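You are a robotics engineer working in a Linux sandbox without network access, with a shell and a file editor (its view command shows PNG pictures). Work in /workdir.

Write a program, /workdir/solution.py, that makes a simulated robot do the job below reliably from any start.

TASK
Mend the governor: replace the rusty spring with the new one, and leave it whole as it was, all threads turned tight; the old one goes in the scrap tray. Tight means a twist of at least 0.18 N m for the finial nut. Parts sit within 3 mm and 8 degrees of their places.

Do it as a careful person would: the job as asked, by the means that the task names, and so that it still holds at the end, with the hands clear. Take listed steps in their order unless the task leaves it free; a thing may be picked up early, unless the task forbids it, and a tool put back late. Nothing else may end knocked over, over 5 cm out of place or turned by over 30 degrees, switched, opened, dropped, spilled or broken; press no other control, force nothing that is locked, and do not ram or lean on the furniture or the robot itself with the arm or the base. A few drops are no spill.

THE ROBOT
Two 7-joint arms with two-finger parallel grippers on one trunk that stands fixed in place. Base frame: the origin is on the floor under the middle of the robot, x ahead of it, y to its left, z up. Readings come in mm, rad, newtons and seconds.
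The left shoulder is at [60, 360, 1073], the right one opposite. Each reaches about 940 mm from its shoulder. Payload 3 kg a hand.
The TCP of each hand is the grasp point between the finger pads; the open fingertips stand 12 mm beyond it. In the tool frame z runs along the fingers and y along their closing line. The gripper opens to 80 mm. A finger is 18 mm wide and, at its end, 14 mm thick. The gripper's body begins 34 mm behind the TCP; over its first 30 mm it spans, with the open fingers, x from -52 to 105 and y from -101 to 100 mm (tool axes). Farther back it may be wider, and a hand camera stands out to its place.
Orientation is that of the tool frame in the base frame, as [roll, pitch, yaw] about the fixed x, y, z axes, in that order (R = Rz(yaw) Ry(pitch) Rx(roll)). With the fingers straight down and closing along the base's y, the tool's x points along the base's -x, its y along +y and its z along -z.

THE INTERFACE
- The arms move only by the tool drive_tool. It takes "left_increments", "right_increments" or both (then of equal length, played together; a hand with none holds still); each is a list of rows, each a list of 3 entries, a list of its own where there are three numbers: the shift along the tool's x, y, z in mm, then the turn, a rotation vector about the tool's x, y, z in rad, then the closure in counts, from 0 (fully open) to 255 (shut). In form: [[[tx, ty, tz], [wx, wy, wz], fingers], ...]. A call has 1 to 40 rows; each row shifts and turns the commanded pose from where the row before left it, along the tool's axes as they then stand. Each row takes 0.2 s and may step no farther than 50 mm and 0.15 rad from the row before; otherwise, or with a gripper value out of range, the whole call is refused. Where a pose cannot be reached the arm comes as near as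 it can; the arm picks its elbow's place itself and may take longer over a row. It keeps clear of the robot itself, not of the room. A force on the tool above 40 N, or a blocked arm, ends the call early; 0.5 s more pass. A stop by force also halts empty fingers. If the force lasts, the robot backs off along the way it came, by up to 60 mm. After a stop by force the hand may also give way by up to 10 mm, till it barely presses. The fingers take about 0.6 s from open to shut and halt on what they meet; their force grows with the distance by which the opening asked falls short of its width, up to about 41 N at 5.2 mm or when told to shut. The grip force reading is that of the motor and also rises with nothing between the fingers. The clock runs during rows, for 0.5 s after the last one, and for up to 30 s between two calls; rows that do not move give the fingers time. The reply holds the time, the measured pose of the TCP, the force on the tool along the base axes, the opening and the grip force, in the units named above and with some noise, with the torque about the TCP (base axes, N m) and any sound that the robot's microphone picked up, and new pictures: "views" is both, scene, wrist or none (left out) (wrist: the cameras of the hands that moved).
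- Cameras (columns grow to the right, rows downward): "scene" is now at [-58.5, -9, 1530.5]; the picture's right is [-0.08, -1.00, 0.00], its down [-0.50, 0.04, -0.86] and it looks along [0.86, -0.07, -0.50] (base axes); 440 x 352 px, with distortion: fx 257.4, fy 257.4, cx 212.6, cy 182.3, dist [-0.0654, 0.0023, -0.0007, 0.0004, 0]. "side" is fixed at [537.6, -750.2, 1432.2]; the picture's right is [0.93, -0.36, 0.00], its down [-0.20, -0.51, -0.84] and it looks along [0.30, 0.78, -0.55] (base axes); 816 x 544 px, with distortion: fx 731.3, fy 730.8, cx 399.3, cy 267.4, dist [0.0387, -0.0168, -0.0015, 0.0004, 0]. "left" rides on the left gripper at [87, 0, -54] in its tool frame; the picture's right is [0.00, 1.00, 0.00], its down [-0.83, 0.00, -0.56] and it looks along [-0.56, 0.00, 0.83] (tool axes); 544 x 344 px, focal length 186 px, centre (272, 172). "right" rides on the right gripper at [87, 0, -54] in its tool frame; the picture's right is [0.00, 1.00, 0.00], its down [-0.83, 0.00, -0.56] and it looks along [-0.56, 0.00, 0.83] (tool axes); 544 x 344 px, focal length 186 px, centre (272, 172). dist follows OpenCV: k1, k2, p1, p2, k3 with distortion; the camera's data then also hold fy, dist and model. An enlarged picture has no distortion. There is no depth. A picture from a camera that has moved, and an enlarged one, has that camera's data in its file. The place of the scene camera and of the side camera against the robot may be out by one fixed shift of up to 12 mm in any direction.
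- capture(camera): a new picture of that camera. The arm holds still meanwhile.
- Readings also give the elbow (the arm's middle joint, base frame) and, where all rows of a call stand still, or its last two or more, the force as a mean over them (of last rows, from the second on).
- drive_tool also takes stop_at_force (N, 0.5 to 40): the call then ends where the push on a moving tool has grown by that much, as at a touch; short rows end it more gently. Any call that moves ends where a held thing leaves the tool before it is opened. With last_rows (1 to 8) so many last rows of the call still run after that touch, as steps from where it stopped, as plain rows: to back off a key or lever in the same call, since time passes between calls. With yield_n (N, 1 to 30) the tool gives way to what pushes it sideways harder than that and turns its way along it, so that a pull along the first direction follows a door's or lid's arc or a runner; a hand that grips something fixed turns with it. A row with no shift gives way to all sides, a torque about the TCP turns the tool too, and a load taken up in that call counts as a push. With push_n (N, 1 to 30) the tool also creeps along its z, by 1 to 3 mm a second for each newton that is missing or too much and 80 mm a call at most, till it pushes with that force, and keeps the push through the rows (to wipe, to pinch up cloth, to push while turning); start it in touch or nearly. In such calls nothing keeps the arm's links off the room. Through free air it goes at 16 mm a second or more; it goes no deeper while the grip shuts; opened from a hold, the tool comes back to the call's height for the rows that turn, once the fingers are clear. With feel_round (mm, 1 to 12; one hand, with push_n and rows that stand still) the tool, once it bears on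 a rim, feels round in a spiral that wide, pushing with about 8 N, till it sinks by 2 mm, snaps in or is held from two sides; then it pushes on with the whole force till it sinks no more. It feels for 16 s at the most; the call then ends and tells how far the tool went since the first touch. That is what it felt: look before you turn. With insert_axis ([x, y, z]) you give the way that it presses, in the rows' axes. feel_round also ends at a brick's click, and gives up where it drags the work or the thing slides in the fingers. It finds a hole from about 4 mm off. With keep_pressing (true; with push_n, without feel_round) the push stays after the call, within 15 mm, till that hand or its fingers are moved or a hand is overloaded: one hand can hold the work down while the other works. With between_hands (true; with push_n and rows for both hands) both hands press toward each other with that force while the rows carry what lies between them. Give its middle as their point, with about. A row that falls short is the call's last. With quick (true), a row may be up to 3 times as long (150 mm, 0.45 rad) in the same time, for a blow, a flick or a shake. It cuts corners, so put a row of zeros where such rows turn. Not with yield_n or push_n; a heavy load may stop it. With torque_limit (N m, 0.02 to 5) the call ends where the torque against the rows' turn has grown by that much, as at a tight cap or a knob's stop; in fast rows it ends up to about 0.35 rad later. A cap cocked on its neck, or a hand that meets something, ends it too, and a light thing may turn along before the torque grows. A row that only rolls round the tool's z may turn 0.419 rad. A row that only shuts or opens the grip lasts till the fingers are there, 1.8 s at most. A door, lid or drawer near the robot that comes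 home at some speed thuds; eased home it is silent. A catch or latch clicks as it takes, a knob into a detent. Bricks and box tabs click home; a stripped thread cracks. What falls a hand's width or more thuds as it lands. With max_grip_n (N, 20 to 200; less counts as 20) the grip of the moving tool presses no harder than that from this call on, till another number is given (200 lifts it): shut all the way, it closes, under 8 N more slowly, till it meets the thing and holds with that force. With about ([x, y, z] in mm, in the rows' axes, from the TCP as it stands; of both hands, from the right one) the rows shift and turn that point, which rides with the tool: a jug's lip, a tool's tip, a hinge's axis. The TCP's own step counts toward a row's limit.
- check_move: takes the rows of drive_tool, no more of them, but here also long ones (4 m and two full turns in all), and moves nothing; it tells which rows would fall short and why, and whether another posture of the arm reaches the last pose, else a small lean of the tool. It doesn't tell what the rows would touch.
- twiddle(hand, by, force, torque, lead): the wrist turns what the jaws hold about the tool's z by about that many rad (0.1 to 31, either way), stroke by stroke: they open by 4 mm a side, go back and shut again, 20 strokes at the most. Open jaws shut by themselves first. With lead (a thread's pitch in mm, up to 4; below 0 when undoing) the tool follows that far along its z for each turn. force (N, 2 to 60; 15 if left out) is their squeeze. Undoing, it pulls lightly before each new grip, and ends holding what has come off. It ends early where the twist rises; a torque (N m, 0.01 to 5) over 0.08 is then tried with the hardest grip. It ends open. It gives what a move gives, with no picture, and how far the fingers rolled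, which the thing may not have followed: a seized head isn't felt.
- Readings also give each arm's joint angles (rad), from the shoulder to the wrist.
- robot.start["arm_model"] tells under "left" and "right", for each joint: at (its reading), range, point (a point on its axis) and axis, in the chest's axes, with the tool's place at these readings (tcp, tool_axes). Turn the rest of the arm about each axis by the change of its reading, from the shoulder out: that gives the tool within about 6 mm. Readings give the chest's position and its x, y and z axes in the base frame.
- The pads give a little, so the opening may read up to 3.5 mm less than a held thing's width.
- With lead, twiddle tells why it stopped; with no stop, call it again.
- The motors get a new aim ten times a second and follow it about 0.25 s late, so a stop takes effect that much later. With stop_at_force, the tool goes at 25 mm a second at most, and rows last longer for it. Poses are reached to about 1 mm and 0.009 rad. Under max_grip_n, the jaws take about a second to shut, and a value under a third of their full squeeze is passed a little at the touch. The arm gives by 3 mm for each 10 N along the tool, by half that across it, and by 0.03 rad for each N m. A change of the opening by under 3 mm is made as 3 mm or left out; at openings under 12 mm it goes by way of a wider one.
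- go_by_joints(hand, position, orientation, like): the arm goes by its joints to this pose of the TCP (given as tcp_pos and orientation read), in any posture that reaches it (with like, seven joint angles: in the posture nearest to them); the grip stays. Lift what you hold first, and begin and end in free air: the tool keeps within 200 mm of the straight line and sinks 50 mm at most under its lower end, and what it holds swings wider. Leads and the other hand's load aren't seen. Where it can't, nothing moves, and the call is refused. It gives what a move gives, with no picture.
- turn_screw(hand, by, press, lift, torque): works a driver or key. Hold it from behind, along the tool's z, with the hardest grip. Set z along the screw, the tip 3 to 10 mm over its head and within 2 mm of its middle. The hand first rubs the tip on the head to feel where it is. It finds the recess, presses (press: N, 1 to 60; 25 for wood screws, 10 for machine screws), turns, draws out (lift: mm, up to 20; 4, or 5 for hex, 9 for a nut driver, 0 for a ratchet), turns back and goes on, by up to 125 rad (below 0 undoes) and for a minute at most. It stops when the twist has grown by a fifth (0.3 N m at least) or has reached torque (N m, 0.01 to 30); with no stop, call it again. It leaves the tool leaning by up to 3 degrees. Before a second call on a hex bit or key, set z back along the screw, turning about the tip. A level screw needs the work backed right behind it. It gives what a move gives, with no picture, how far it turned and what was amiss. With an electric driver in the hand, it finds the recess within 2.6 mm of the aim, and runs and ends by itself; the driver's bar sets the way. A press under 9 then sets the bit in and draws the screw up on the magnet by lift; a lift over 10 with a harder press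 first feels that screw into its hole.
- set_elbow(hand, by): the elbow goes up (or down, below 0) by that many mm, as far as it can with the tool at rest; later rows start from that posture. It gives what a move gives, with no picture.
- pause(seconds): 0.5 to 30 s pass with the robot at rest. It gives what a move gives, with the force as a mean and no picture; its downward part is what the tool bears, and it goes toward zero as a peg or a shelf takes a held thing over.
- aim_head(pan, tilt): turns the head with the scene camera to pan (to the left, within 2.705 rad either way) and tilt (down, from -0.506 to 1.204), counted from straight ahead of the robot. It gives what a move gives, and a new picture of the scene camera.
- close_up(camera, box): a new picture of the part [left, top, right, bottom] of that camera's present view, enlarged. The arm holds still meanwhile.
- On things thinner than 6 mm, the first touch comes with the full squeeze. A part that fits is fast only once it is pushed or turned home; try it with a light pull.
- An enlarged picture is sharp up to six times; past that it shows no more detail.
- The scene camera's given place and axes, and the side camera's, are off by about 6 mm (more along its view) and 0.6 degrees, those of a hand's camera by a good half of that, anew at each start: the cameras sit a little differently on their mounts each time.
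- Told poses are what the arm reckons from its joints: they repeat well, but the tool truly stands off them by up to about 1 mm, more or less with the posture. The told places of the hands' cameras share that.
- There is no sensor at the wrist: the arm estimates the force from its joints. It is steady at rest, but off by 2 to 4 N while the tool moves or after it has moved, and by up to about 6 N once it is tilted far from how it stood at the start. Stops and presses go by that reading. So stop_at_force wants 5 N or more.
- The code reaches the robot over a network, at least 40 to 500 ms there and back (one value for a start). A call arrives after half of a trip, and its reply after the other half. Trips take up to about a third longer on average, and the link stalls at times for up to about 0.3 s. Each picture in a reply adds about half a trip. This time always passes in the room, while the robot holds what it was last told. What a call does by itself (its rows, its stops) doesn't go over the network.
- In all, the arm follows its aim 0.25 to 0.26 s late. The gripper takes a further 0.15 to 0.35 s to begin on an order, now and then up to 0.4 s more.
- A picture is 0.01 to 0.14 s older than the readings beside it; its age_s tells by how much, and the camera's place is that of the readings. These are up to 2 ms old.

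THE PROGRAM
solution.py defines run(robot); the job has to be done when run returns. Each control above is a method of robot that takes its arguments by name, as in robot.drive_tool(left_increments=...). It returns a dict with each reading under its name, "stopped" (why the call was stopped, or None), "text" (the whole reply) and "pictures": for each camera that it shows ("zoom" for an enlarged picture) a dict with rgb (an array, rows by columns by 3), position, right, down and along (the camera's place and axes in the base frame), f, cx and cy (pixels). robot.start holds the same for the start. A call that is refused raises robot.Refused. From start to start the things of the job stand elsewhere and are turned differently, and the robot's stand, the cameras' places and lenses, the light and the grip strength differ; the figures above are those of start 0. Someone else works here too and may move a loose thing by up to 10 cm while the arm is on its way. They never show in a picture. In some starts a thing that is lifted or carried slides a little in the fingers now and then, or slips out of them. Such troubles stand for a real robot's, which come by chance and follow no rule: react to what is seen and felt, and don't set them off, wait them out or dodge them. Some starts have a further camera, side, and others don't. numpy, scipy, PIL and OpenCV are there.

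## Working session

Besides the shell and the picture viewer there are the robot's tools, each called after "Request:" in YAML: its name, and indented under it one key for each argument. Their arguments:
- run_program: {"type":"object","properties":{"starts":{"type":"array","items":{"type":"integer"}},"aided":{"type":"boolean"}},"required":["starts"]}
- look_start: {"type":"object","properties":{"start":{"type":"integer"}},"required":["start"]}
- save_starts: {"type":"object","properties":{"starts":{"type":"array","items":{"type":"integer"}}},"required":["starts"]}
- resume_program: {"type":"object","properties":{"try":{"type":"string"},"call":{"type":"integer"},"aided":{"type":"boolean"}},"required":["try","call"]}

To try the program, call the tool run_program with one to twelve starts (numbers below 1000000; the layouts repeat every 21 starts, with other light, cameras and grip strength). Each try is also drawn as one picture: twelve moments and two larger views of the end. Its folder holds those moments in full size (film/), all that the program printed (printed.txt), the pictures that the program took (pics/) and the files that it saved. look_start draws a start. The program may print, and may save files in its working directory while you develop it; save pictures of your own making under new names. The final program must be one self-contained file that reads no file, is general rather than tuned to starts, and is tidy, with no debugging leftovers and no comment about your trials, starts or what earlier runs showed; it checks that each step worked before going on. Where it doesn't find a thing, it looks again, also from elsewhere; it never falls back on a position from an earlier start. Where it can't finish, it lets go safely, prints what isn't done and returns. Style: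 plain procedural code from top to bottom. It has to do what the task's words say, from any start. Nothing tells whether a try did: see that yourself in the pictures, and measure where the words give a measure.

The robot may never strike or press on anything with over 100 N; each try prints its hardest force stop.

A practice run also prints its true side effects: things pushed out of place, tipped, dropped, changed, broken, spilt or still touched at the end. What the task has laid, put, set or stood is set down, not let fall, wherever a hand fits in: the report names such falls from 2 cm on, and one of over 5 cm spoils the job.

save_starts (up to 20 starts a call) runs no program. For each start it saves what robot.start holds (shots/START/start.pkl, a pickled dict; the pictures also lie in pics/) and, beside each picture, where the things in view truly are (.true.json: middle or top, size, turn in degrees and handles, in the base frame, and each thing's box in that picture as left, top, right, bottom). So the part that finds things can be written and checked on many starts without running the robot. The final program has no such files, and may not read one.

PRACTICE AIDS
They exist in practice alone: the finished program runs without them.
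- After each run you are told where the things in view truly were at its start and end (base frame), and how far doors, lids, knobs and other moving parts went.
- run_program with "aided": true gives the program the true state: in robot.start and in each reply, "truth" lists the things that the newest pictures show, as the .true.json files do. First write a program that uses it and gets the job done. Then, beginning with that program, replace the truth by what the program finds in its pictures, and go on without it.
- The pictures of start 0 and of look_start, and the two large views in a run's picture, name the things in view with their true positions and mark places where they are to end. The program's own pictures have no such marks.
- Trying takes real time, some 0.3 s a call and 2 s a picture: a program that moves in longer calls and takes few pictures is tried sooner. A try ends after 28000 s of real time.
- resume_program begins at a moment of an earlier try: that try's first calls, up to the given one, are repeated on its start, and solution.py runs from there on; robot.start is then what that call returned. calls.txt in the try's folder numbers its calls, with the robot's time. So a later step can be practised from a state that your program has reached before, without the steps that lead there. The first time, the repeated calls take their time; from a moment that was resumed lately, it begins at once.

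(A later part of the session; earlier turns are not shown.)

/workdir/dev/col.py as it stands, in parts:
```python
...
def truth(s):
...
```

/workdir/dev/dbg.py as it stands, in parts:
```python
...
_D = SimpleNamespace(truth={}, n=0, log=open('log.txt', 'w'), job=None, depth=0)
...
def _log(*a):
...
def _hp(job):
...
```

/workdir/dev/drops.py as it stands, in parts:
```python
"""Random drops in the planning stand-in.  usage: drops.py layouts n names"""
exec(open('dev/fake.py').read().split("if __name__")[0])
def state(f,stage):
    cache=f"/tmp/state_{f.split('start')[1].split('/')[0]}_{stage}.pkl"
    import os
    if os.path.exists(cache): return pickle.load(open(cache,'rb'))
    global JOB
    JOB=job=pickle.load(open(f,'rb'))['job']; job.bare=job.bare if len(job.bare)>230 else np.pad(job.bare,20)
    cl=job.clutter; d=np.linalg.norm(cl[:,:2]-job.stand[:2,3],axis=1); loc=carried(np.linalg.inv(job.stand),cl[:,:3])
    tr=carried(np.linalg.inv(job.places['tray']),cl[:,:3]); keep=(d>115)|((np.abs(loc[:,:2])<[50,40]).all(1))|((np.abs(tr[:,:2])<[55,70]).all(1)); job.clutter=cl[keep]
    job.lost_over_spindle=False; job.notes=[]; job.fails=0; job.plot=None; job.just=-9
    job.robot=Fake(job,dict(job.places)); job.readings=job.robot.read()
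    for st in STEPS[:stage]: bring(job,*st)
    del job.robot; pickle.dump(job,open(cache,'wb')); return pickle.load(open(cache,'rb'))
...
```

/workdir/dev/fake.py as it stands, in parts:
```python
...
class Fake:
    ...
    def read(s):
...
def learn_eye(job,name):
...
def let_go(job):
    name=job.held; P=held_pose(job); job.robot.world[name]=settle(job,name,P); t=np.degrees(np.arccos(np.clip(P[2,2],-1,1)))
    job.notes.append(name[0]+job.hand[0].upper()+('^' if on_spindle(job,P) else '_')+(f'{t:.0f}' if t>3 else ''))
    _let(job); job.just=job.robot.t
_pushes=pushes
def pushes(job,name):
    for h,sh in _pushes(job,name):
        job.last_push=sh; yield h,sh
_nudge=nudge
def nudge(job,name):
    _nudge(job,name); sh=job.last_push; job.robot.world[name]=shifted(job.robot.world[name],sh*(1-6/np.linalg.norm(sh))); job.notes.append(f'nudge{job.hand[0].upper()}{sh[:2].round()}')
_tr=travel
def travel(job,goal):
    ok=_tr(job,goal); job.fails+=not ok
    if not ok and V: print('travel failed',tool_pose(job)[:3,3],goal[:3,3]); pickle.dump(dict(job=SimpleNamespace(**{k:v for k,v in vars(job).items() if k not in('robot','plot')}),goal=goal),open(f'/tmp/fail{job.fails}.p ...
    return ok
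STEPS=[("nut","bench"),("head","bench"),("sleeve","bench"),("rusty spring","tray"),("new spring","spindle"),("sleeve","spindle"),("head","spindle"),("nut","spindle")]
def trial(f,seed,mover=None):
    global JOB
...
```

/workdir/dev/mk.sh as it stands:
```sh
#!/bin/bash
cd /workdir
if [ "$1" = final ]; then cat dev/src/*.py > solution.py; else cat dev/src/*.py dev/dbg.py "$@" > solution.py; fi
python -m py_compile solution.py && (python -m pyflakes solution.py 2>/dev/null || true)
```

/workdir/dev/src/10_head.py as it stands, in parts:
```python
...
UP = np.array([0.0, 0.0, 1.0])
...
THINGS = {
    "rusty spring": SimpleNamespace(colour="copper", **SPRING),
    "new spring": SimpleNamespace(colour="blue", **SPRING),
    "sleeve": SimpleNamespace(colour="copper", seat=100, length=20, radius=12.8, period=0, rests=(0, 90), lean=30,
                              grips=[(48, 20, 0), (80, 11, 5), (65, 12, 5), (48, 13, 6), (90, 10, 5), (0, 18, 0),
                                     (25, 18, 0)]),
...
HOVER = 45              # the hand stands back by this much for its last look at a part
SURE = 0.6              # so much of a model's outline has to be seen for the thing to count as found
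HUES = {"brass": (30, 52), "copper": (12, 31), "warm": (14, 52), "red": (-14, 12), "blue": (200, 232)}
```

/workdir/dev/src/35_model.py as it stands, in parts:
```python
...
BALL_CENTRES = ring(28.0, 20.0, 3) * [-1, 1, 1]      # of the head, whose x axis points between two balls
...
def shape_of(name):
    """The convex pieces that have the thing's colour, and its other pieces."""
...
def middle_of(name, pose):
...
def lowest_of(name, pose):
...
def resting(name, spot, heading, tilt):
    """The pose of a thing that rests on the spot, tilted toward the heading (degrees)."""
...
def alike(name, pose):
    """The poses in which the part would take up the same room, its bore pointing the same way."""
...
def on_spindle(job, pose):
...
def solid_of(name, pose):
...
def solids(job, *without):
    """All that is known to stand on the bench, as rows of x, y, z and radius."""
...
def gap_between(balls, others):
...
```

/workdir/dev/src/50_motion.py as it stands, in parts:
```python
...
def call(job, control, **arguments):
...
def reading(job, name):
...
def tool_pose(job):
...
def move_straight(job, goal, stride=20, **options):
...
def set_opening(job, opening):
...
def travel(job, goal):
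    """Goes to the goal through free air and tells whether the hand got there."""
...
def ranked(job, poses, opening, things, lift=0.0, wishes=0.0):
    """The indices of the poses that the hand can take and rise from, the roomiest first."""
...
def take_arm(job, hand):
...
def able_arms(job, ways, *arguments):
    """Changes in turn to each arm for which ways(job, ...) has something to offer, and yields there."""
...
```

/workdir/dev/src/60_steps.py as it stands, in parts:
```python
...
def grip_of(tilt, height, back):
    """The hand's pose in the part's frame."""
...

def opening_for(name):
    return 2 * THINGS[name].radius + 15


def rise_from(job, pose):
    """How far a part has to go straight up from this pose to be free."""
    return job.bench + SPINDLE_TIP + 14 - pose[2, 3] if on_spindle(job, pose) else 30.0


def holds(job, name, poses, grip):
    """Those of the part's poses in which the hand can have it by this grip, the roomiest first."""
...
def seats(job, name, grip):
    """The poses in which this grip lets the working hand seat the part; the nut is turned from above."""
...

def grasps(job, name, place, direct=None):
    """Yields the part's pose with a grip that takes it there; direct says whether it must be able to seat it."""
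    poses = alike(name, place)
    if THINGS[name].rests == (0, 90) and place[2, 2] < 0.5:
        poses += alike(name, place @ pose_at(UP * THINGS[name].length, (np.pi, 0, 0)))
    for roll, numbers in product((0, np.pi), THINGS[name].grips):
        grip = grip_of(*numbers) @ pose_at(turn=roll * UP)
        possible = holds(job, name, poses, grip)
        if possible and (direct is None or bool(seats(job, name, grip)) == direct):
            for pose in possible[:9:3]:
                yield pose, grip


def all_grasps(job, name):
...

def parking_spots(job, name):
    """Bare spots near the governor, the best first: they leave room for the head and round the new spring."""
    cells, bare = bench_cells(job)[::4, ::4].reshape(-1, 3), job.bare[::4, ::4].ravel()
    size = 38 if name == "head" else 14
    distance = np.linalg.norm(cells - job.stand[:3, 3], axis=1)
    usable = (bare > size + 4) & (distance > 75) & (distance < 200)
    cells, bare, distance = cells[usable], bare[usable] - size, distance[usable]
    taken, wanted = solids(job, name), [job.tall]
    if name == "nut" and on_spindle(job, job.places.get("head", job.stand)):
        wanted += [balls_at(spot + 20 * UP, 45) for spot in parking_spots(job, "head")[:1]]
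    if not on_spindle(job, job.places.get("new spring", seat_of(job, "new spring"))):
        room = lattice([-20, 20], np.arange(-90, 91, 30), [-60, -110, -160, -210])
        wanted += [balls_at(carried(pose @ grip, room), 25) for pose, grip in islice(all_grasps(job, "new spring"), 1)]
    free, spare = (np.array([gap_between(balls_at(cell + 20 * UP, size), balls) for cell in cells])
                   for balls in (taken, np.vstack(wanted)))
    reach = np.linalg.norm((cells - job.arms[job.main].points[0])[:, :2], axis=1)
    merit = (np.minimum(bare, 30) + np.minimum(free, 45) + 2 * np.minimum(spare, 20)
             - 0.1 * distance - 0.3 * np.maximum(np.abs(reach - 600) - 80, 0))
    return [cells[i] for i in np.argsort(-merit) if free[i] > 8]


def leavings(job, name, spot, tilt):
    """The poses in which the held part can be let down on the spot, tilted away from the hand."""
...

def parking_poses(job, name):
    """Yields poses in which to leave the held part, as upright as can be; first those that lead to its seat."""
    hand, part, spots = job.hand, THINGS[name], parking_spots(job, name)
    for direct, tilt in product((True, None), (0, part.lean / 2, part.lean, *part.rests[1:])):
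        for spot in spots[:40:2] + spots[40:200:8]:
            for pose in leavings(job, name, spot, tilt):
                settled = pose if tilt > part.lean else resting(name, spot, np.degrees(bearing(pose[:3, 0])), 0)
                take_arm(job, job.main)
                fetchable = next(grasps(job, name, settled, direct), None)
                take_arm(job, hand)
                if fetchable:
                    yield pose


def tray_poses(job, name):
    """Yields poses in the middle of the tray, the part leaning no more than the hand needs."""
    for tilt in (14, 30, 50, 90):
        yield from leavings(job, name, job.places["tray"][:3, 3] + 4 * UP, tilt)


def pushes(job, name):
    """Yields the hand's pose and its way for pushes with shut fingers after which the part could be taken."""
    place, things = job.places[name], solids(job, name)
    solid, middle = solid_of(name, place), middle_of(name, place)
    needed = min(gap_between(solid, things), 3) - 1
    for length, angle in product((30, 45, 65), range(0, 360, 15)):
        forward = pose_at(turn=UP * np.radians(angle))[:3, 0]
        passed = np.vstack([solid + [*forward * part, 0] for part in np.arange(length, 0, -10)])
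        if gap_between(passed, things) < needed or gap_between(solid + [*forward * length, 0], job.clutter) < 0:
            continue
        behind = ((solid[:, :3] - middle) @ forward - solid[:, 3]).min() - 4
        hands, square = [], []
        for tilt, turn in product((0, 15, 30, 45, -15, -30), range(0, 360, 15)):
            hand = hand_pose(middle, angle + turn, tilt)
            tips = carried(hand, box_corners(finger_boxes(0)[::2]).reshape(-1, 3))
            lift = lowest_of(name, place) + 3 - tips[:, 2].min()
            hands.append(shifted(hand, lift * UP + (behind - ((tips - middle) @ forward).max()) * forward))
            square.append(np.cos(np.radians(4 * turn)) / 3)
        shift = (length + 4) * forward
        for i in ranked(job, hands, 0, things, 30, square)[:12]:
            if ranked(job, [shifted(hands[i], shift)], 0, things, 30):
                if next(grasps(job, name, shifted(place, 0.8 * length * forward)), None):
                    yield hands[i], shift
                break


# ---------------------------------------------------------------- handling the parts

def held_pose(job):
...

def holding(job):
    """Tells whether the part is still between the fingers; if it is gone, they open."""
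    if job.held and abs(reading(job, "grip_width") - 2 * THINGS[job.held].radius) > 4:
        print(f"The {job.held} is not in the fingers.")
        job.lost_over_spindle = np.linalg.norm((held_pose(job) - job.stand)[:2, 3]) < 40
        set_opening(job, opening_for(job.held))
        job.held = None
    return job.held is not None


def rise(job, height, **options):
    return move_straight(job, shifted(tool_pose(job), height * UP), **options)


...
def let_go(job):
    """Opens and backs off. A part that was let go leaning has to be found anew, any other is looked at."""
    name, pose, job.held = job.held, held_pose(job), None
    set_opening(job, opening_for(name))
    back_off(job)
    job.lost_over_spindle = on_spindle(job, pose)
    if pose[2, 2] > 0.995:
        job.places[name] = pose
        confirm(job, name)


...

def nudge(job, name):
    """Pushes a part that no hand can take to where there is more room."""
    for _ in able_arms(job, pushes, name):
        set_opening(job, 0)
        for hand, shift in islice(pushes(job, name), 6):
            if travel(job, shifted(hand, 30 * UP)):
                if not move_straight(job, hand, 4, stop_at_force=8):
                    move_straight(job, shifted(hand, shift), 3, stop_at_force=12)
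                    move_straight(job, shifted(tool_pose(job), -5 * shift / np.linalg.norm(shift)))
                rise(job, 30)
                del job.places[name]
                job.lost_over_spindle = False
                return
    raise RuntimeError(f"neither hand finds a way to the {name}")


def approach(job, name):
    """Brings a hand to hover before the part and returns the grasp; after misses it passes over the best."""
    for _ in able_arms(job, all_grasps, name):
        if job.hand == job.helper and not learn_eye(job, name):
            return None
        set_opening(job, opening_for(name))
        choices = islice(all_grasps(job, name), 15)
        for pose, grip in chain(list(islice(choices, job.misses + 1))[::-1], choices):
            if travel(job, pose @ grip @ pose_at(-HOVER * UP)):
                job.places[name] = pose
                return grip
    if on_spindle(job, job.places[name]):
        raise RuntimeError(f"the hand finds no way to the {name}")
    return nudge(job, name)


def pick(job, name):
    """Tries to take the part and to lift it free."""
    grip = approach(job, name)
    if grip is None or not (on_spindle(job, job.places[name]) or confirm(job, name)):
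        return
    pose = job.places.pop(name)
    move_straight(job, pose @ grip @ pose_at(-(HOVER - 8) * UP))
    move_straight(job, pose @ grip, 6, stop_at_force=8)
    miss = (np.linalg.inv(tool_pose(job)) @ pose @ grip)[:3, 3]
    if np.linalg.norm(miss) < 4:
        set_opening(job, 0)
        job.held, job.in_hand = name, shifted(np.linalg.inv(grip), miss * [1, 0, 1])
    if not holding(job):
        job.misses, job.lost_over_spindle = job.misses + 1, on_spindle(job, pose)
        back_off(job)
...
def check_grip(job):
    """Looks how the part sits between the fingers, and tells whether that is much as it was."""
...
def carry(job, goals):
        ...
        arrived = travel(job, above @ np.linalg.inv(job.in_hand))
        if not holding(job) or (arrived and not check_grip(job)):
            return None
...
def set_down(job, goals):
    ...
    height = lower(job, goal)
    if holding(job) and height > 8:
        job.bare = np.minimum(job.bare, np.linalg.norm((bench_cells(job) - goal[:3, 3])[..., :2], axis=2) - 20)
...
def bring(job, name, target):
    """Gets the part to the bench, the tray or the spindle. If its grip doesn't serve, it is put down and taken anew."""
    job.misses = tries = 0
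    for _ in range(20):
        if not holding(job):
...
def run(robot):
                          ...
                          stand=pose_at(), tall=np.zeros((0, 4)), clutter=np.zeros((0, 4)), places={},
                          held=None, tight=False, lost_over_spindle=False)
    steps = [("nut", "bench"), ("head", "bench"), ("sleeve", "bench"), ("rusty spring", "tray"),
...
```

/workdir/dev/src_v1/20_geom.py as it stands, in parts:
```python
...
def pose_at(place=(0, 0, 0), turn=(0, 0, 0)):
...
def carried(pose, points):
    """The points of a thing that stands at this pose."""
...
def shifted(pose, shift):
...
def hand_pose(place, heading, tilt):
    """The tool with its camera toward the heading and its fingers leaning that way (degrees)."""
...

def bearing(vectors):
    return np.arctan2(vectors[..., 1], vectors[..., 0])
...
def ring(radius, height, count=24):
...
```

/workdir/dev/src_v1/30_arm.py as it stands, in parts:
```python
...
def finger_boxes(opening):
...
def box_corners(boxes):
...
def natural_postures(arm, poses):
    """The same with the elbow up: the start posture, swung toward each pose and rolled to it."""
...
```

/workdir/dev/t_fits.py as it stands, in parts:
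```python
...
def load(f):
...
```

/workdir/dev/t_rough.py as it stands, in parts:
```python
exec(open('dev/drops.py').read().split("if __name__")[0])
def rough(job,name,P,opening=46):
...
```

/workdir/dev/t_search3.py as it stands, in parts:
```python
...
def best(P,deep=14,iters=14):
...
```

```bash
cd /workdir; sed -i '1s/split("if __name__")\[0\]/rsplit("if __name__",1)[0]/' dev/t_rough.py; (timeout 550 python dev/t_rough.py "[2,4,5,6]" 10 > /tmp/o1.txt 2>&1 &  timeout 550 python dev/t_rough.py "[8,9,11,20]" 10 > /tmp/o2.txt 2>&1; wait); cat /tmp/o1.txt /tmp/o2.txt | grep -v -e Warn -e getattr | cut -c1-170
```

```text
2 sleeve 0 90 [ 495. -150.] [-21. 120.]  leaflet 99 4s
4 nut 0 132 [750.  -5.] [177. -19.]  leaflet 33 1s
4 sleeve 6 90 [750.  -5.] [85. 24.]  leaflet 99 1s
6 sleeve 2 90 [545. -51.] [ -34. -100.]  leaflet 1 7s
{'G': 59, 'R': 57, '': 4}
8 nut 3 132 [750.  -5.] [ 85. -18.]  leaflet 48 1s
8 sleeve 1 90 [750.  -5.] [ 89. -19.]  leaflet 46 1s
9 nut 3 132 [ 752. -104.] [-169.  -57.] tray leaflet 99 4s
9 nut 4 90 [ 752. -104.] [-110.  -55.] tray leaflet 99 5s
9 nut 8 132 [ 752. -104.] [ 59. -14.]  leaflet 80 2s
9 nut 9 90 [ 752. -104.] [125. -42.]  leaflet 21 1s
9 head 1 60 [ 752. -104.] [116.  16.]  leaflet 14 2s
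9 head 8 111 [ 752. -104.] [91. 31.]  leaflet 35 2s
11 nut 2 90 [ 445. -201.] [-88.  13.]  leaflet 99 4s
11 sleeve 2 90 [ 445. -201.] [-25. 144.] tray leaflet 99 5s
11 sleeve 3 90 [ 445. -201.] [-65. 138.] tray leaflet 99 4s
11 sleeve 4 90 [ 445. -201.] [-10. 112.] tray leaflet 99 5s
20 nut 2 90 [749. 194.] [ 62. -37.]  leaflet 63 3s
20 nut 6 132 [749. 194.] [67. 14.]  leaflet 53 3s
20 sleeve 1 90 [749. 194.] [-74.   2.] tray leaflet 99 4s
20 sleeve 6 90 [749. 194.] [ 83. -25.]  leaflet 39 2s
20 sleeve 7 90 [749. 194.] [-79.   7.] tray leaflet 99 4s
20 sleeve 8 90 [749. 194.] [-72.   6.] tray leaflet 99 4s
{'G': 44, '': 18, 'R': 58}
```

```bash
cd /workdir; cat > /tmp/exp.py <<'EOF'

def run(robot):
    job = _pickle.load(open('/workdir/runs/026_start0/' + [f for f in __import__('os').listdir('/workdir/runs/026_start0') if 'fail' in f][0], 'rb'))['job']
    job.robot, job.readings = robot, robot.start; _D.job = job
    job.clutter = np.zeros((0, 4)); job.bare = np.pad(job.bare, 20); take_arm(job, 'right')
    name = 'new spring'; M = middle_of(name, job.places[name])
    lean, b, hd = 25, -30, 90
    T = pose_at(M + [0, 18, 0], np.radians(lean) * np.array([np.sin(np.radians(b)), -np.cos(np.radians(b)), 0])) @ hand_pose((0, 0, 0), hd, 0)
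    T = shifted(T, UP * (job.bench + 2.5 - carried(T, box_corners(finger_boxes(0)))[..., 2].min()))
    set_opening(job, 0)
    S = shifted(T, [-3, 12, 0])
    _log('travel', travel(job, shifted(S, [-10, 10, 25])), _hp(job))
    _log(move_straight(job, S, 4, stop_at_force=8), _hp(job))
    def tell():
        r = call(job, 'capture', camera='right'); t = _D.truth.get('spring'); _log(t and (t['centre'], t['yaw'], t['tilt']), _hp(job))
    tell()
    _log(move_straight(job, shifted(T, [0, -3, 0]), 16), _hp(job)); tell()
    for _ in range(4):
        call(job, 'pause', seconds=1.5); tell()
    move_straight(job, shifted(S, [-10, 10, 25]), 10); tell()
EOF
dev/mk.sh /tmp/exp.py
```

```text
(no output)
```

Request:
resume_program:
  try: "026_start0"
  call: 129
  aided: true

```text
start 0: the program ran to its end; ended at 439 s after 19 calls; force stops 1, the hardest at 40 N; side effects: none; picture: runs/030_start0/film.png
truly, at the start (base frame, mm): spring middle [866.0, -128.0, 751.0], turned -88.0 degrees; governor sleeve middle [800.0, -155.0, 850.0], turned -90.0 degrees; three-ball governor head middle [805.0, -155.0, 886.0], turned -90.0 degrees; finial nut middle [800.0, -155.0, 925.0], turned -90.0 degrees; rusty spring middle [800.0, -155.0, 826.0], turned -90.0 degrees; scrap tray top [735.0, -5.0, 744.0], turned -90.0 degrees; pressure gauge middle [650.0, 114.0, 749.0], turned -82.0 degrees; brown card box right front ear middle [680.0, 202.0, 741.0], turned to -0.0 degrees (shut 90.0, open 0.0); brown card box inner wall middle [633.0, 315.0, 741.0], turned to 0.0 degrees (shut 90.0, open 0.0)
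truly, at the end (base frame, mm): spring middle [856.0, -174.0, 751.0], turned 74.0 degrees; governor sleeve middle [638.0, -234.0, 750.0], turned -88.0 degrees; three-ball governor head middle [678.0, -137.0, 766.0], turned -90.0 degrees; finial nut middle [710.0, -235.0, 753.0], turned 112.0 degrees; rusty spring middle [736.0, -11.0, 758.0], turned 11.0 degrees; scrap tray top [735.0, -5.0, 744.0], turned -90.0 degrees; scrap tray middle [735.0, -5.0, 752.0], turned -90.0 degrees; red handwheel middle [825.0, 110.0, 749.0], turned -90.0 degrees; bronze injector middle [904.0, 114.0, 749.0], turned -78.0 degrees; leaflet middle [1067.0, -163.0, 873.0], turned -89.0 degrees; steam whistle middle [741.0, 114.0, 749.0], turned -100.0 degrees; peg board middle [765.0, -310.0, 750.0], turned -90.0 degrees; pressure gauge middle [650.0, 114.0, 749.0], turned -82.0 degrees; brown card box right back ear middle [858.0, 202.0, 741.0], turned to 0.0 degrees (shut 90.0, open 0.0); brown card box right side middle [770.0, 202.0, 741.0], turned to 0.0 degrees (shut 90.0, open 0.0); brown card box right lid wing middle [944.0, 212.0, 741.0], turned to 0.0 degrees (shut 90.0, open 0.0)
truly, parts that move: brown card box right front ear turns from 90 (shut) to 0 (open) degrees: -0 at the start, -0 to -0 on the way, -0 at the end; brown card box inner wall turns from 90 (shut) to 0 (open) degrees: 0 at the start, 0 to 0 on the way, 0 at the end; brown card box right side turns from 90 (shut) to 0 (open) degrees: 0 at the start, 0 to 0 on the way, 0 at the end; brown card box right back ear turns from 90 (shut) to 0 (open) degrees: 0 at the start, 0 to 0 on the way, 0 at the end; brown card box right lid wing turns from 90 (shut) to 0 (open) degrees: 0 at the start, 0 to 0 on the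 way, 0 at the end; brown card box front wall turns from 90 (shut) to 0 (open) degrees: -0 at the start, -0 to -0 on the way, -0 at the end
```

```bash
cd /workdir; cut -c1-260 runs/030_start0/log.txt; ls runs/030_start0/film
```

```text
 419.2 #  5  travel True tcp [853.8 -89.1 786.3] tilt 25 head 90 q [ 0.62  1.35 -0.51  0.81  0.15  0.79  2.03] w 0.0
 421.7 #  6  None tcp [862.5 -98.6 760.1] tilt 25 head 90 q [ 0.54  1.5  -0.5   0.58  0.15  0.85  2.04] w 0.0
 421.7 #  7  ([866.0, -128.0, 751.0], -88.0, 90) tcp [862.5 -98.6 760.1] tilt 25 head 90 q [ 0.54  1.5  -0.5   0.58  0.15  0.85  2.04] w 0.0
 423.5 #  8  None tcp [ 867.7 -113.7  760.9] tilt 25 head 90 q [ 0.52  1.49 -0.49  0.6   0.15  0.84  2.  ] w 0.0
 423.5 #  9  ([856.0, -174.0, 751.0], 74.0, 90) tcp [ 867.7 -113.7  760.9] tilt 25 head 90 q [ 0.52  1.49 -0.49  0.6   0.15  0.84  2.  ] w 0.0
 426.5 # 11  ([856.0, -174.0, 751.0], 74.0, 90) tcp [ 867.6 -113.6  760.9] tilt 25 head 90 q [ 0.52  1.49 -0.49  0.6   0.15  0.84  2.  ] w 0.0
 429.6 # 13  ([856.0, -174.0, 751.0], 74.0, 90) tcp [ 867.6 -113.6  760.9] tilt 25 head 90 q [ 0.52  1.49 -0.49  0.6   0.15  0.84  2.  ] w 0.0
 432.5 # 15  ([856.0, -174.0, 751.0], 74.0, 90) tcp [ 867.6 -113.6  760.9] tilt 25 head 90 q [ 0.52  1.49 -0.49  0.6   0.15  0.84  2.  ] w 0.0
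 435.6 # 17  ([856.0, -174.0, 751.0], 74.0, 90) tcp [ 867.6 -113.6  760.9] tilt 25 head 90 q [ 0.52  1.49 -0.49  0.6   0.15  0.84  2.  ] w 0.0
 437.8 # 19  ([856.0, -174.0, 751.0], 74.0, 90) tcp [853.9 -88.9 784.4] tilt 25 head 90 q [ 0.64  1.37 -0.57  0.81  0.24  0.79  2.  ] w 0.0
00_0s.png
01_14s.png
02_28s.png
03_40s.png
04_53s.png
05_68s.png
06_201s.png
07_287s.png
08_323s.png
09_360s.png
10_400s.png
11_439s.png
```

View /workdir/runs/030_start0/film.png

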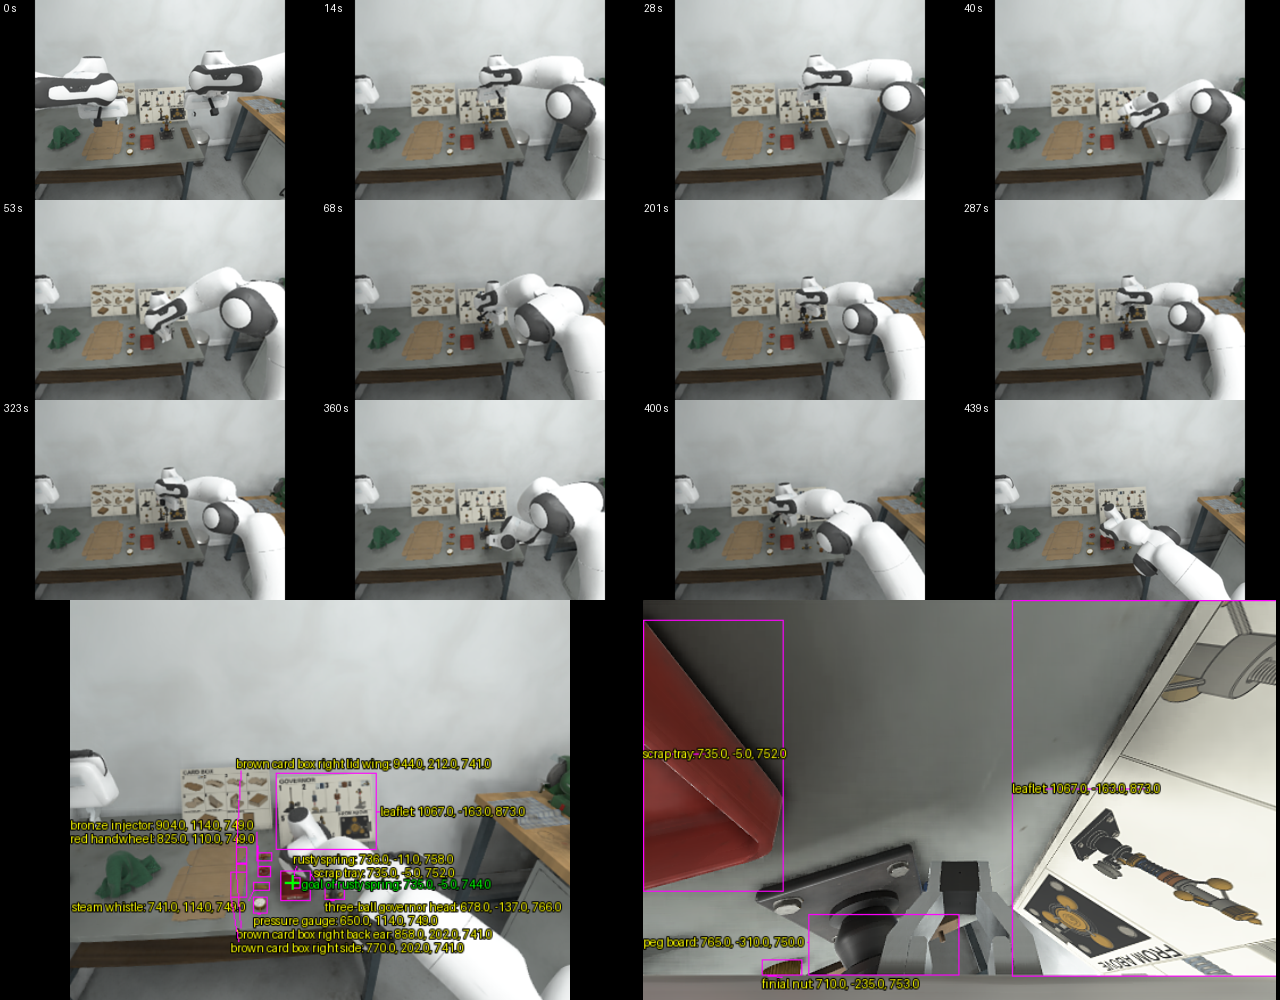

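```bash
cd /workdir; cat > /tmp/s.py <<'EOF'
exec(open('dev/t_rough.py').read().split("fs={}")[0])
job=pickle.load(open('/tmp/stop_0_0.pkl','rb'))['job']; name='new spring'; job.clutter=job.clutter[job.clutter[:,1]<-270]; take_arm(job,'right'); lowest=740
for x in (856,867,880):
    print(x,[(y,len(rough(job,name,resting(name,np.array([x,y,740.]),0,90),op))) for y in (-60,-80,-100,-115,-160,-174,-190,-205,-220,-240,-260) for op in (44,)])
EOF
python /tmp/s.py
```

```text
856 [(-60, 2), (-80, 0), (-100, 0), (-115, 0), (-160, 0), (-174, 0), (-190, 0), (-205, 1), (-220, 4), (-240, 19), (-260, 42)]
867 [(-60, 5), (-80, 0), (-100, 0), (-115, 0), (-160, 0), (-174, 0), (-190, 1), (-205, 4), (-220, 7), (-240, 21), (-260, 58)]
880 [(-60, 0), (-80, 0), (-100, 0), (-115, 0), (-160, 0), (-174, 0), (-190, 0), (-205, 1), (-220, 3), (-240, 16), (-260, 45)]
```

```bash
cd /workdir; python - <<'EOF'
def sub(f,a,b):
    s=open(f).read(); assert s.count(a)==1,(f,a,s.count(a)); open(f,'w').write(s.replace(a,b))
def between(f,a,b,new):
    s=open(f).read(); i=s.index(a); j=s.index(b,i) if b else len(s); open(f,'w').write(s[:i]+new+s[j:])
f='dev/src/10_head.py'
sub(f,'SURE = 0.6 ','WIDE = 44               # the opening for a rough pinch\nSURE = 0.6 ')
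f='dev/src/20_geom.py'
sub(f,'def bearing(','''def tilt_of(pose):
    return np.degrees(np.arccos(np.clip(pose[2, 2], -1, 1)))


def bearing(''')
f='dev/src/60_steps.py'
between(f,'def opening_for','def rise_from','''def grips_of(name):
    """The part's grips, first with the hand's camera on top, then with the hand turned over."""
    return [grip_of(*numbers) @ pose_at(turn=roll * UP) for roll, numbers in product((0, np.pi), THINGS[name].grips)]


def opening_for(name):
    return 2 * THINGS[name].radius + 15


''')
between(f,'def grasps(','def parking_spots','''def grasps(job, name, place, grips):
    """Yields the part's pose at this place with one of the grips that takes it there."""
    poses = alike(name, place)
    if THINGS[name].rests == (0, 90) and tilt_of(place) > 60:
        poses += alike(name, place @ pose_at(UP * THINGS[name].length, (np.pi, 0, 0)))
    for grip in grips:
        for pose in holds(job, name, poses, grip)[:9:3]:
            yield pose, grip


def true_grasps(job, name):
    """Yields the grasps for the part where it is, those first with which it can be seated."""
    others = []
    for pose, grip in grasps(job, name, job.places[name], grips_of(name)):
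        if seats(job, name, grip):
            yield pose, grip
        elif not on_spindle(job, pose):
            others.append((pose, grip))
    yield from others


def hands_at(point, opening):
    """Hand poses at the point with every heading, upright and leaning every way, and their fingertips' corners."""
    leans = np.vstack([(0, 0, 0)] + [ring(np.radians(lean), 0, 24) for lean in (12, 24, 34, 44)])
    hands = np.array([pose_at(point, lean) for lean in leans])[:, None] @ [
        hand_pose((0, 0, 0), heading, 0) for heading in range(0, 360, 15)]
    hands = hands.reshape(-1, 4, 4)
    corners = box_corners(finger_boxes(opening)[::2]).reshape(-1, 3)
    return hands, corners @ hands[:, :3, :3].transpose(0, 2, 1) + point


def rough_grasps(job, name):
    """Yields pinches from any side, the head by its highest ball; they serve only to move the part."""
    place = job.places[name]
    cores = carried(place, BALL_CENTRES if name == "head" else shape_of(name)[0][0].mean(0)[None])
    hands, tips = hands_at(cores[cores[:, 2].argmax()], WIDE)
    back = np.maximum((tips[..., 2].min(1) - lowest_of(name, place) - 2.5) / hands[:, 2, 2], 0)
    usable = (back < 10) & (np.abs(hands[:, 2, 1]) < 0.45) & (not on_spindle(job, place))
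    for aside in (0, 5, -5) if usable.any() else ():
        near = [hand @ pose_at((aside, 0, -distance)) for hand, distance in zip(hands[usable], back[usable])]
        for i in ranked(job, near, WIDE, solids(job, name), 30, -back[usable] / 8)[:15:3]:
            yield place, np.linalg.inv(place) @ near[i]


def pushes(job, name):
    """Yields the shut hand's poses before and after a short push that sends the part where there is room."""
    place, things = job.places[name], solids(job, name)
    solid, middle = solid_of(name, place), middle_of(name, place)
    hands, tips = hands_at(middle, 0)
    hands[:, 2, 3] += lowest_of(name, place) + 6 - tips[..., 2].min(1)

    def room(forward):
        return gap_between(np.vstack([solid + [*forward * part, 0] for part in (15, 35, 60)]), things)

    ways = [forward for forward in sorted(ring(1, 0, 12), key=room, reverse=True)
            if room(forward) > -1 and np.linalg.norm(middle + 120 * forward - job.stand[:3, 3]) < 210]
    for depth, forward in product((25, 5), ways):
        touch = ((solid[:, :3] - middle) @ forward - solid[:, 3]).min() - ((tips - middle) @ forward).max(1)
        ends = [shifted(hand, (distance + depth) * forward) for hand, distance in zip(hands, touch)]
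        for i in ranked(job, ends, 0, things, 30)[:8]:
            start = shifted(ends[i], -(depth + (5 if depth > 10 else 19)) * forward)
            if ranked(job, [start], 0, things, 30):
                yield start, ends[i]
                break


''')
sub(f,'''for pose, grip in islice(all_grasps(job, "new spring"), 1)]''','''
                   for pose, grip in islice(true_grasps(job, "new spring"), 1)]''')
sub(f,'room), 25) \n','room), 25)\n')
between(f,'def parking_poses','def tray_poses','''def parking_poses(job, name):
    """Yields poses in which to leave the held part, as upright as can be; first those that lead to its seat."""
    hand, part, spots = job.hand, THINGS[name], parking_spots(job, name)
    tilts = [tilt_of(held_pose(job))] if job.rough else [0, part.lean / 2, part.lean, *part.rests[1:]]
    take_arm(job, job.main)
    seating = [grip for grip in grips_of(name) if seats(job, name, grip)]
    take_arm(job, hand)
    for grips, tilt, spot in product((seating, grips_of(name)), tilts, spots[:40:2] + spots[40:200:8]):
        for pose in leavings(job, name, spot, tilt):
            settled = pose if tilt > part.lean else resting(name, spot, np.degrees(bearing(pose[:3, 0])), 0)
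            take_arm(job, job.main)
            fetchable = next(grasps(job, name, settled, grips), None)
            take_arm(job, hand)
            if fetchable:
                yield pose


''')
between(f,'def pushes(job, name):\n    """Yields the hand\'s pose and its way','# ---------------------------------------------------------------- handling','')
between(f,'def holding','def rise(','''def holding(job):
    """Tells whether the part is still between the fingers; if it is gone, they open."""
    if job.held:
        width = reading(job, "grip_width")
        if not (12 < width < WIDE - 4 if job.rough else abs(width - 2 * THINGS[job.held].radius) < 4):
            print(f"The {job.held} is not in the fingers.")
            job.held, job.lost_over_spindle = None, np.linalg.norm((held_pose(job) - job.stand)[:2, 3]) < 40
            set_opening(job, WIDE if job.rough else 40)
    return job.held is not None


''')
sub(f,'if pose[2, 2] > 0.995:','if tilt_of(pose) < 6 and not job.rough:')
between(f,'def nudge','def pick','''def nudge(job, name):
    """Gives a part that no hand can take a push toward more room."""
    for _ in able_arms(job, pushes, name) if not on_spindle(job, job.places[name]) else ():
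        set_opening(job, 0)
        for start, end in islice(pushes(job, name), 6):
            if travel(job, shifted(start, 30 * UP)):
                if not move_straight(job, start, 4, stop_at_force=8):
                    move_straight(job, end, 25)
                    move_straight(job, start)
                rise(job, 30)
                del job.places[name]
                job.lost_over_spindle = False
                return
    raise RuntimeError(f"neither hand finds a way to the {name}")


def approach(job, name):
    """Brings a hand to hover before the part and returns the grip; after misses it passes over the best."""
    for job.rough, ways, opening in ((False, true_grasps, opening_for(name)), (True, rough_grasps, WIDE)):
        for _ in able_arms(job, ways, name):
            if job.hand == job.helper and not learn_eye(job, name):
                return None
            set_opening(job, opening)
            choices = islice(ways(job, name), 15)
            for pose, grip in chain(list(islice(choices, job.misses + 1))[::-1], choices):
                if travel(job, pose @ grip @ pose_at(-HOVER * UP)):
                    job.places[name] = pose
                    return grip
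    nudge(job, name)
    return None


''')
sub(f,'(arrived and not check_grip(job))','(arrived and not job.rough and not check_grip(job))')
sub(f,'if holding(job) and height > 8:','if holding(job) and height > (25 if job.rough else 8):')
sub(f,'''            tries = 0
        elif''','''            tries = 3 if job.rough else 0
        elif''')
sub(f,'held=None, tight=False','held=None, rough=False, tight=False')
f='dev/fake.py'
between(f,'_pushes=pushes','_tr=travel','''_pushes=pushes
def pushes(job,name):
    for a,b in _pushes(job,name):
        job.last_push=(b-a)[:3,3]; yield a,b
_nudge=nudge
def nudge(job,name):
    _nudge(job,name); d=job.last_push/np.linalg.norm(job.last_push); P=job.robot.world[name]; Q=P
    far=25 if name=='head' or abs(d@P[:3,2])>0.7 or P[2,2]>0.7 else 90
    for k in range(5,far+1,5):
        R=shifted(P,k*d)
        if k>25 and (gap_between(solid_of(name,R),solids(job,name))<0 or k>50 and gap_between(solid_of(name,R),job.clutter)<-3): break
        Q=R
    job.robot.world[name]=Q; job.notes.append(f'nudge{job.hand[0].upper()}{(Q-P)[:2,3].round()}')
''')
sub(f,"job.notes.append(name[0]+job.hand[0].upper()+","job.notes.append('~'*job.rough+name[0]+job.hand[0].upper()+")
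sub(f,"job.lost_over_spindle=False; job.notes=[]","job.lost_over_spindle=job.rough=False; job.notes=[]")
f='dev/drops.py'
sub(f,"job.lost_over_spindle=False; job.notes=[]","job.lost_over_spindle=job.rough=False; job.notes=[]")
EOF
rm -f /tmp/state_*; dev/mk.sh; (timeout 550 python dev/fake.py 0 "[0]" -v > /tmp/o1.txt 2>&1 ; timeout 450 python dev/drops.py "[2,4,5,6]" 4 nut,head,sleeve >> /tmp/o1.txt 2>&1 ) &  timeout 550 python dev/drops.py "[8,9,11,20]" 4 nut,head,sleeve > /tmp/o2.txt 2>&1; wait; cat /tmp/o1.txt /tmp/o2.txt | grep -v -e Warn -e getattr | cut -c1-170
```

```text
travel failed [ 842.9  -218.95  840.74] [ 891.39 -212.01  798.17]
0 0 FAIL neither hand finds a way to the new spring nR_ hR_ sR_ rR_14 nudgeR[ 45. -78.] nudgeR[ 0. 90.] fails 1 elbow -407 81s
2 nut 0 90 [-77.  79.]  ok nL_22 nL^ 4s
2 nut 1 132 [-93. -60.]  ok nL_90 nL_90 nL_44 nL^ 37s
2 nut 2 90 [114. -37.]  ok ~nL_90 nL_22 nL^ 18s
2 nut 3 90 [ 5. 90.]  ok nL_90 nL_44 nL^ 21s
2 head 0 60 [65. 50.]  ok hL^ 1s
2 head 1 111 [ 62. -53.]  ok hR_7 hL^ 9s
2 head 2 111 [-8. 86.]  ok ~hL_111 hL^ 16s
2 head 3 111 [-80.  34.]  ok ~hL_111 hL^ 16s
2 sleeve 0 90 [-21. 120.]  ok ~sL_90 sL^ 17s
2 sleeve 1 90 [-104.   74.]  ok ~sL_90 sL^ 11s
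2 sleeve 2 90 [ 34. 110.]  ok ~sL_90 sL^ 11s
2 sleeve 3 90 [-36. 117.]  ok ~sL_90 sL^ 10s
4 nut 0 132 [177. -19.]  FAIL neither hand finds a way to the nut  13s
4 nut 1 90 [-18.  76.]  ok ~nR_90 nR_22 nR^ 14s
4 nut 2 90 [102.  40.]  ok ~nL_90 nR_22 nR^ 12s
4 nut 3 132 [-88.  21.]  ok nR_90 nR_22 nR^ 15s
4 head 0 111 [-116.   27.]  ok hR^ 1s
4 head 1 60 [-91. -56.]  ok hR^ 1s
4 head 2 60 [-74. -29.]  ok hR^ 1s
4 head 3 60 [119.  27.]  ok ~hR_60 hR^ 8s
4 sleeve 0 90 [-65. -42.]  ok ~sR_90 sR^ 8s
4 sleeve 1 90 [ 52. -41.]  ok ~sR_90 sR^ 7s
4 sleeve 2 90 [-124.   26.]  ok sR^ 1s
4 sleeve 3 90 [ 22. -89.]  ok ~sR_90 sR^ 8s
5 nut 0 90 [-73. 147.]  ok nL_22 nL^ 4s
5 nut 1 132 [ -74. -113.]  ok ~nL_132 nL_90 nL_44 nL^ 31s
5 nut 2 90 [-63.  82.]  ok nL_90 SHORT nL_44 nL^ 19s
5 nut 3 132 [-83.  40.]  ok ~nL_132 nL_90 nL_44 nL^ 32s
5 head 0 111 [-30.  90.]  ok hL_60 SHORT hL^ SHORT hL^ 6s
5 head 1 60 [-37.  98.]  ok hL^ 1s
8 nut 0 90 [-63.   7.]  ok nR_90 nR_44 nR^ 17s
8 nut 1 90 [-131.  -30.]  ok nR_22 nR^ 4s
8 nut 2 132 [-51. -76.]  ok nR_90 nR_44 nR^ 18s
8 nut 3 132 [ 85. -18.]  ok nudgeR[ 0. 90.] ~nL_132 nR_90 nR_22 nR^ 72s
8 head 0 60 [ -2. -92.]  ok ~hR_60 hR^ 13s
8 head 1 111 [-67. -74.]  ok ~hR_111 hR^ 15s
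8 head 2 111 [-101.  -70.]  ok ~hR_111 hR^ 15s
8 head 3 111 [-142.   11.]  ok hR^ 3s
8 sleeve 0 90 [ 61. -48.]  ok ~sR_90 sR^ 7s
8 sleeve 1 90 [ 89. -19.]  ok nudgeR[ 0. 25.] nudgeR[-12.  22.] ~sL_90 sR^ 53s
8 sleeve 2 90 [-63.  78.]  ok ~sR_90 sR^ 9s
8 sleeve 3 90 [ 83. 140.]  ok sL_30 sR^ 6s
9 nut 0 90 [-91.  81.]  ok nR_44 nR^ 4s
9 nut 1 90 [-62.  51.]  ok ~nR_90 nR_22 nR^ 19s
9 nut 2 132 [-15.  69.]  FAIL the nut doesn't get to the spindle ~nR_132 nR_90 nR_90 nR_90 nR_90 nR_90 nR_90 nR_90 nR_90 nR_90 118s
9 nut 3 132 [-169.  -57.] tray FAIL neither hand finds a way to the nut  54s
9 head 0 111 [ 6. 89.]  ok ~hR_111 hR^ 10s
9 head 1 60 [116.  16.]  FAIL neither hand finds a way to the head nudgeR[ 0. 25.] 30s
9 head 2 111 [85.  8.]  ok ~hR_111 hR^ 8s
9 head 3 111 [108.  25.]  ok ~hR_111 hR^ 13s
```

```bash
cd /workdir; cat > dev/t_one.py <<'EOF'
exec(open('dev/drops.py').read().rsplit("if __name__",1)[0])
JOB=job=pickle.load(open(sys.argv[1],'rb'))['job']; name=sys.argv[2]; job.robot=Fake(job,dict(job.places)); job.notes=[]
_ap=approach
def approach(job,name):
    g=_ap(job,name)
    if g is not None:
        T=job.places[name]@g; print('grasp',job.hand,'rough' if job.rough else '',f'g {np.degrees(np.arccos(-g[2,2])):.0f} mirrored {g[1,1]>0} at',middle_of(name,job.places[name]).round(),f'tilt {tilt_of(job.places[name]):.0f} hand z',T[:3,2],'q',reading(job,'joint angles'),job.notes[-2:],flush=True)
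    return g
_ms=move_straight
def move_straight(job,goal,*a,**k):
    n=len(job.notes); q=reading(job,'joint angles'); r=_ms(job,goal,*a,**k)
    if len(job.notes)>n: print('SHORT in',traceback.extract_stack()[-2].name,q,reading(job,'joint angles'),tool_pose(job)[:3,3],goal[:3,3],natural_postures(job.arm,goal[None]))
    return r
print(middle_of(name,job.places[name]),carried(np.linalg.inv(job.places['tray']),middle_of(name,job.places[name])),job.places['tray'][:3,:3].T@job.places[name][:3,2])
try: bring(job,name,'spindle')
except RuntimeError as e: print(e)
print(job.notes)
EOF
timeout 70 python dev/t_one.py "/tmp/drop_9_nut_2.pkl" nut 2>&1 | grep -v -e Warn -e getattr & timeout 100 python dev/t_one.py "/tmp/drop_5_head_0.pkl" head 2>&1 | grep -v -e Warn -e getattr > /tmp/o2.txt;  timeout 100 python dev/t_one.py "/tmp/drop_5_nut_2.pkl" nut 2>&1 | grep -v -e Warn -e getattr >> /tmp/o2.txt; timeout 8 python -u dev/t_one.py "/tmp/drop_9_nut_3.pkl" nut >> /tmp/o2.txt; wait; cat /tmp/o2.txt
```

```text
[737.45 -35.43 747.74] [110.91 104.27   9.29] [ 0.38  0.64 -0.67]
grasp right rough g 115 mirrored False at [737. -35. 748.] tilt 132 hand z [ 0.11 -0.39 -0.91] q [ 0.78  1.14 -0.38  1.05 -0.06  1.12  1.93] []
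grasp right  g 110 mirrored False at [ 710. -194.  748.] tilt 132 hand z [ 0.32  0.19 -0.93] q [-0.05  0.69  0.26  2.02 -0.21  0.09 -0.2 ] ['~nR_132']
grasp right  g 110 mirrored False at [ 710. -194.  752.] tilt 90 hand z [-0.06  0.34 -0.94] q [ 0.24  0.76 -0.1   1.67  0.6   0.8   1.12] ['~nR_132', 'nR_90']
grasp right  g 110 mirrored False at [ 710. -194.  752.] tilt 90 hand z [-0.06  0.34 -0.94] q [ 0.24  0.76 -0.1   1.67  0.6   0.8   1.12] ['nR_90', 'nR_90']
grasp right  g 110 mirrored False at [ 710. -194.  752.] tilt 90 hand z [-0.06  0.34 -0.94] q [ 0.24  0.76 -0.1   1.67  0.6   0.8   1.12] ['nR_90', 'nR_90']
grasp right  g 110 mirrored False at [ 710. -194.  752.] tilt 90 hand z [-0.06  0.34 -0.94] q [ 0.24  0.76 -0.1   1.67  0.6   0.8   1.12] ['nR_90', 'nR_90']
[ 515.57 -109.06  760.82] [-180.22   27.02   20.52] [-0.91  0.2  -0.36]
grasp left  g 80 mirrored True at [ 516. -109.  761.] tilt 111 hand z [ 0.5  -0.11 -0.86] q [ 0.63  0.61  0.18  2.03 -1.51  0.38 -1.18] []
grasp left  g 70 mirrored False at [528. -73. 765.] tilt 60 hand z [ 0.   -0.17 -0.98] q [ 1.19  0.67 -0.47  1.89  0.73  0.63  1.81] ['hL_60']
SHORT in rise [ 1.73  0.94 -0.95  2.    0.27 -0.51 -2.53] [ 1.64  1.08 -0.81  1.92  0.41 -0.58 -2.58] [ 543.31 -195.35  906.2 ] [ 541.93 -197.03  910.01] (array([[ 0.73,  0.61,  0.18,  1.82, -2.48,  0.62, -0.54]]), array([0.38]))
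SHORT in back_off [ 1.64  1.08 -0.81  1.92  0.41 -0.58 -2.58] [ 1.76  1.   -0.86  2.09  0.41 -0.58 -2.57] [ 509.47 -170.67  913.78] [ 506.66 -174.79  922.29] (array([[ 0.62,  0.51,  0.32,  1.98, -2.45,  0.69, -0.58]]), array([0.41]))
grasp left  g 0 mirrored False at [ 547. -197.  882.] tilt 1 hand z [-0.01  0.01 -1.  ] q [ 0.67  0.76  0.27  1.26 -0.2   1.16 -2.71] ['hL^', 'SHORT']
['hL_60', 'SHORT', 'hL^', 'SHORT', 'hL^']
[ 482.63 -117.42  753.6 ] [-213.23   18.97   13.3 ] [-0.33 -0.94  0.  ]
grasp left  g 110 mirrored False at [ 483. -117.  754.] tilt 90 hand z [-0.11 -0.32 -0.94] q [0.69 0.62 0.1  1.98 0.6  0.46 1.48] []
grasp left  g 80 mirrored False at [ 480. -109.  754.] tilt 90 hand z [ 0.03  0.17 -0.98] q [ 1.56  0.89 -0.77  1.76  0.6   0.89  1.91] ['nL_90', 'SHORT']
grasp left  g 0 mirrored False at [ 480. -109.  753.] tilt 0 hand z [ 0. -0. -1.] q [ 0.97  0.65 -0.13  1.89  0.14  0.61 -1.  ] ['SHORT', 'nL_44']
['nL_90', 'SHORT', 'nL_44', 'nL^']
[ 582.92 -161.06  751.74] [-30.49 -35.97  13.29] [-0.64  0.37 -0.67]
```

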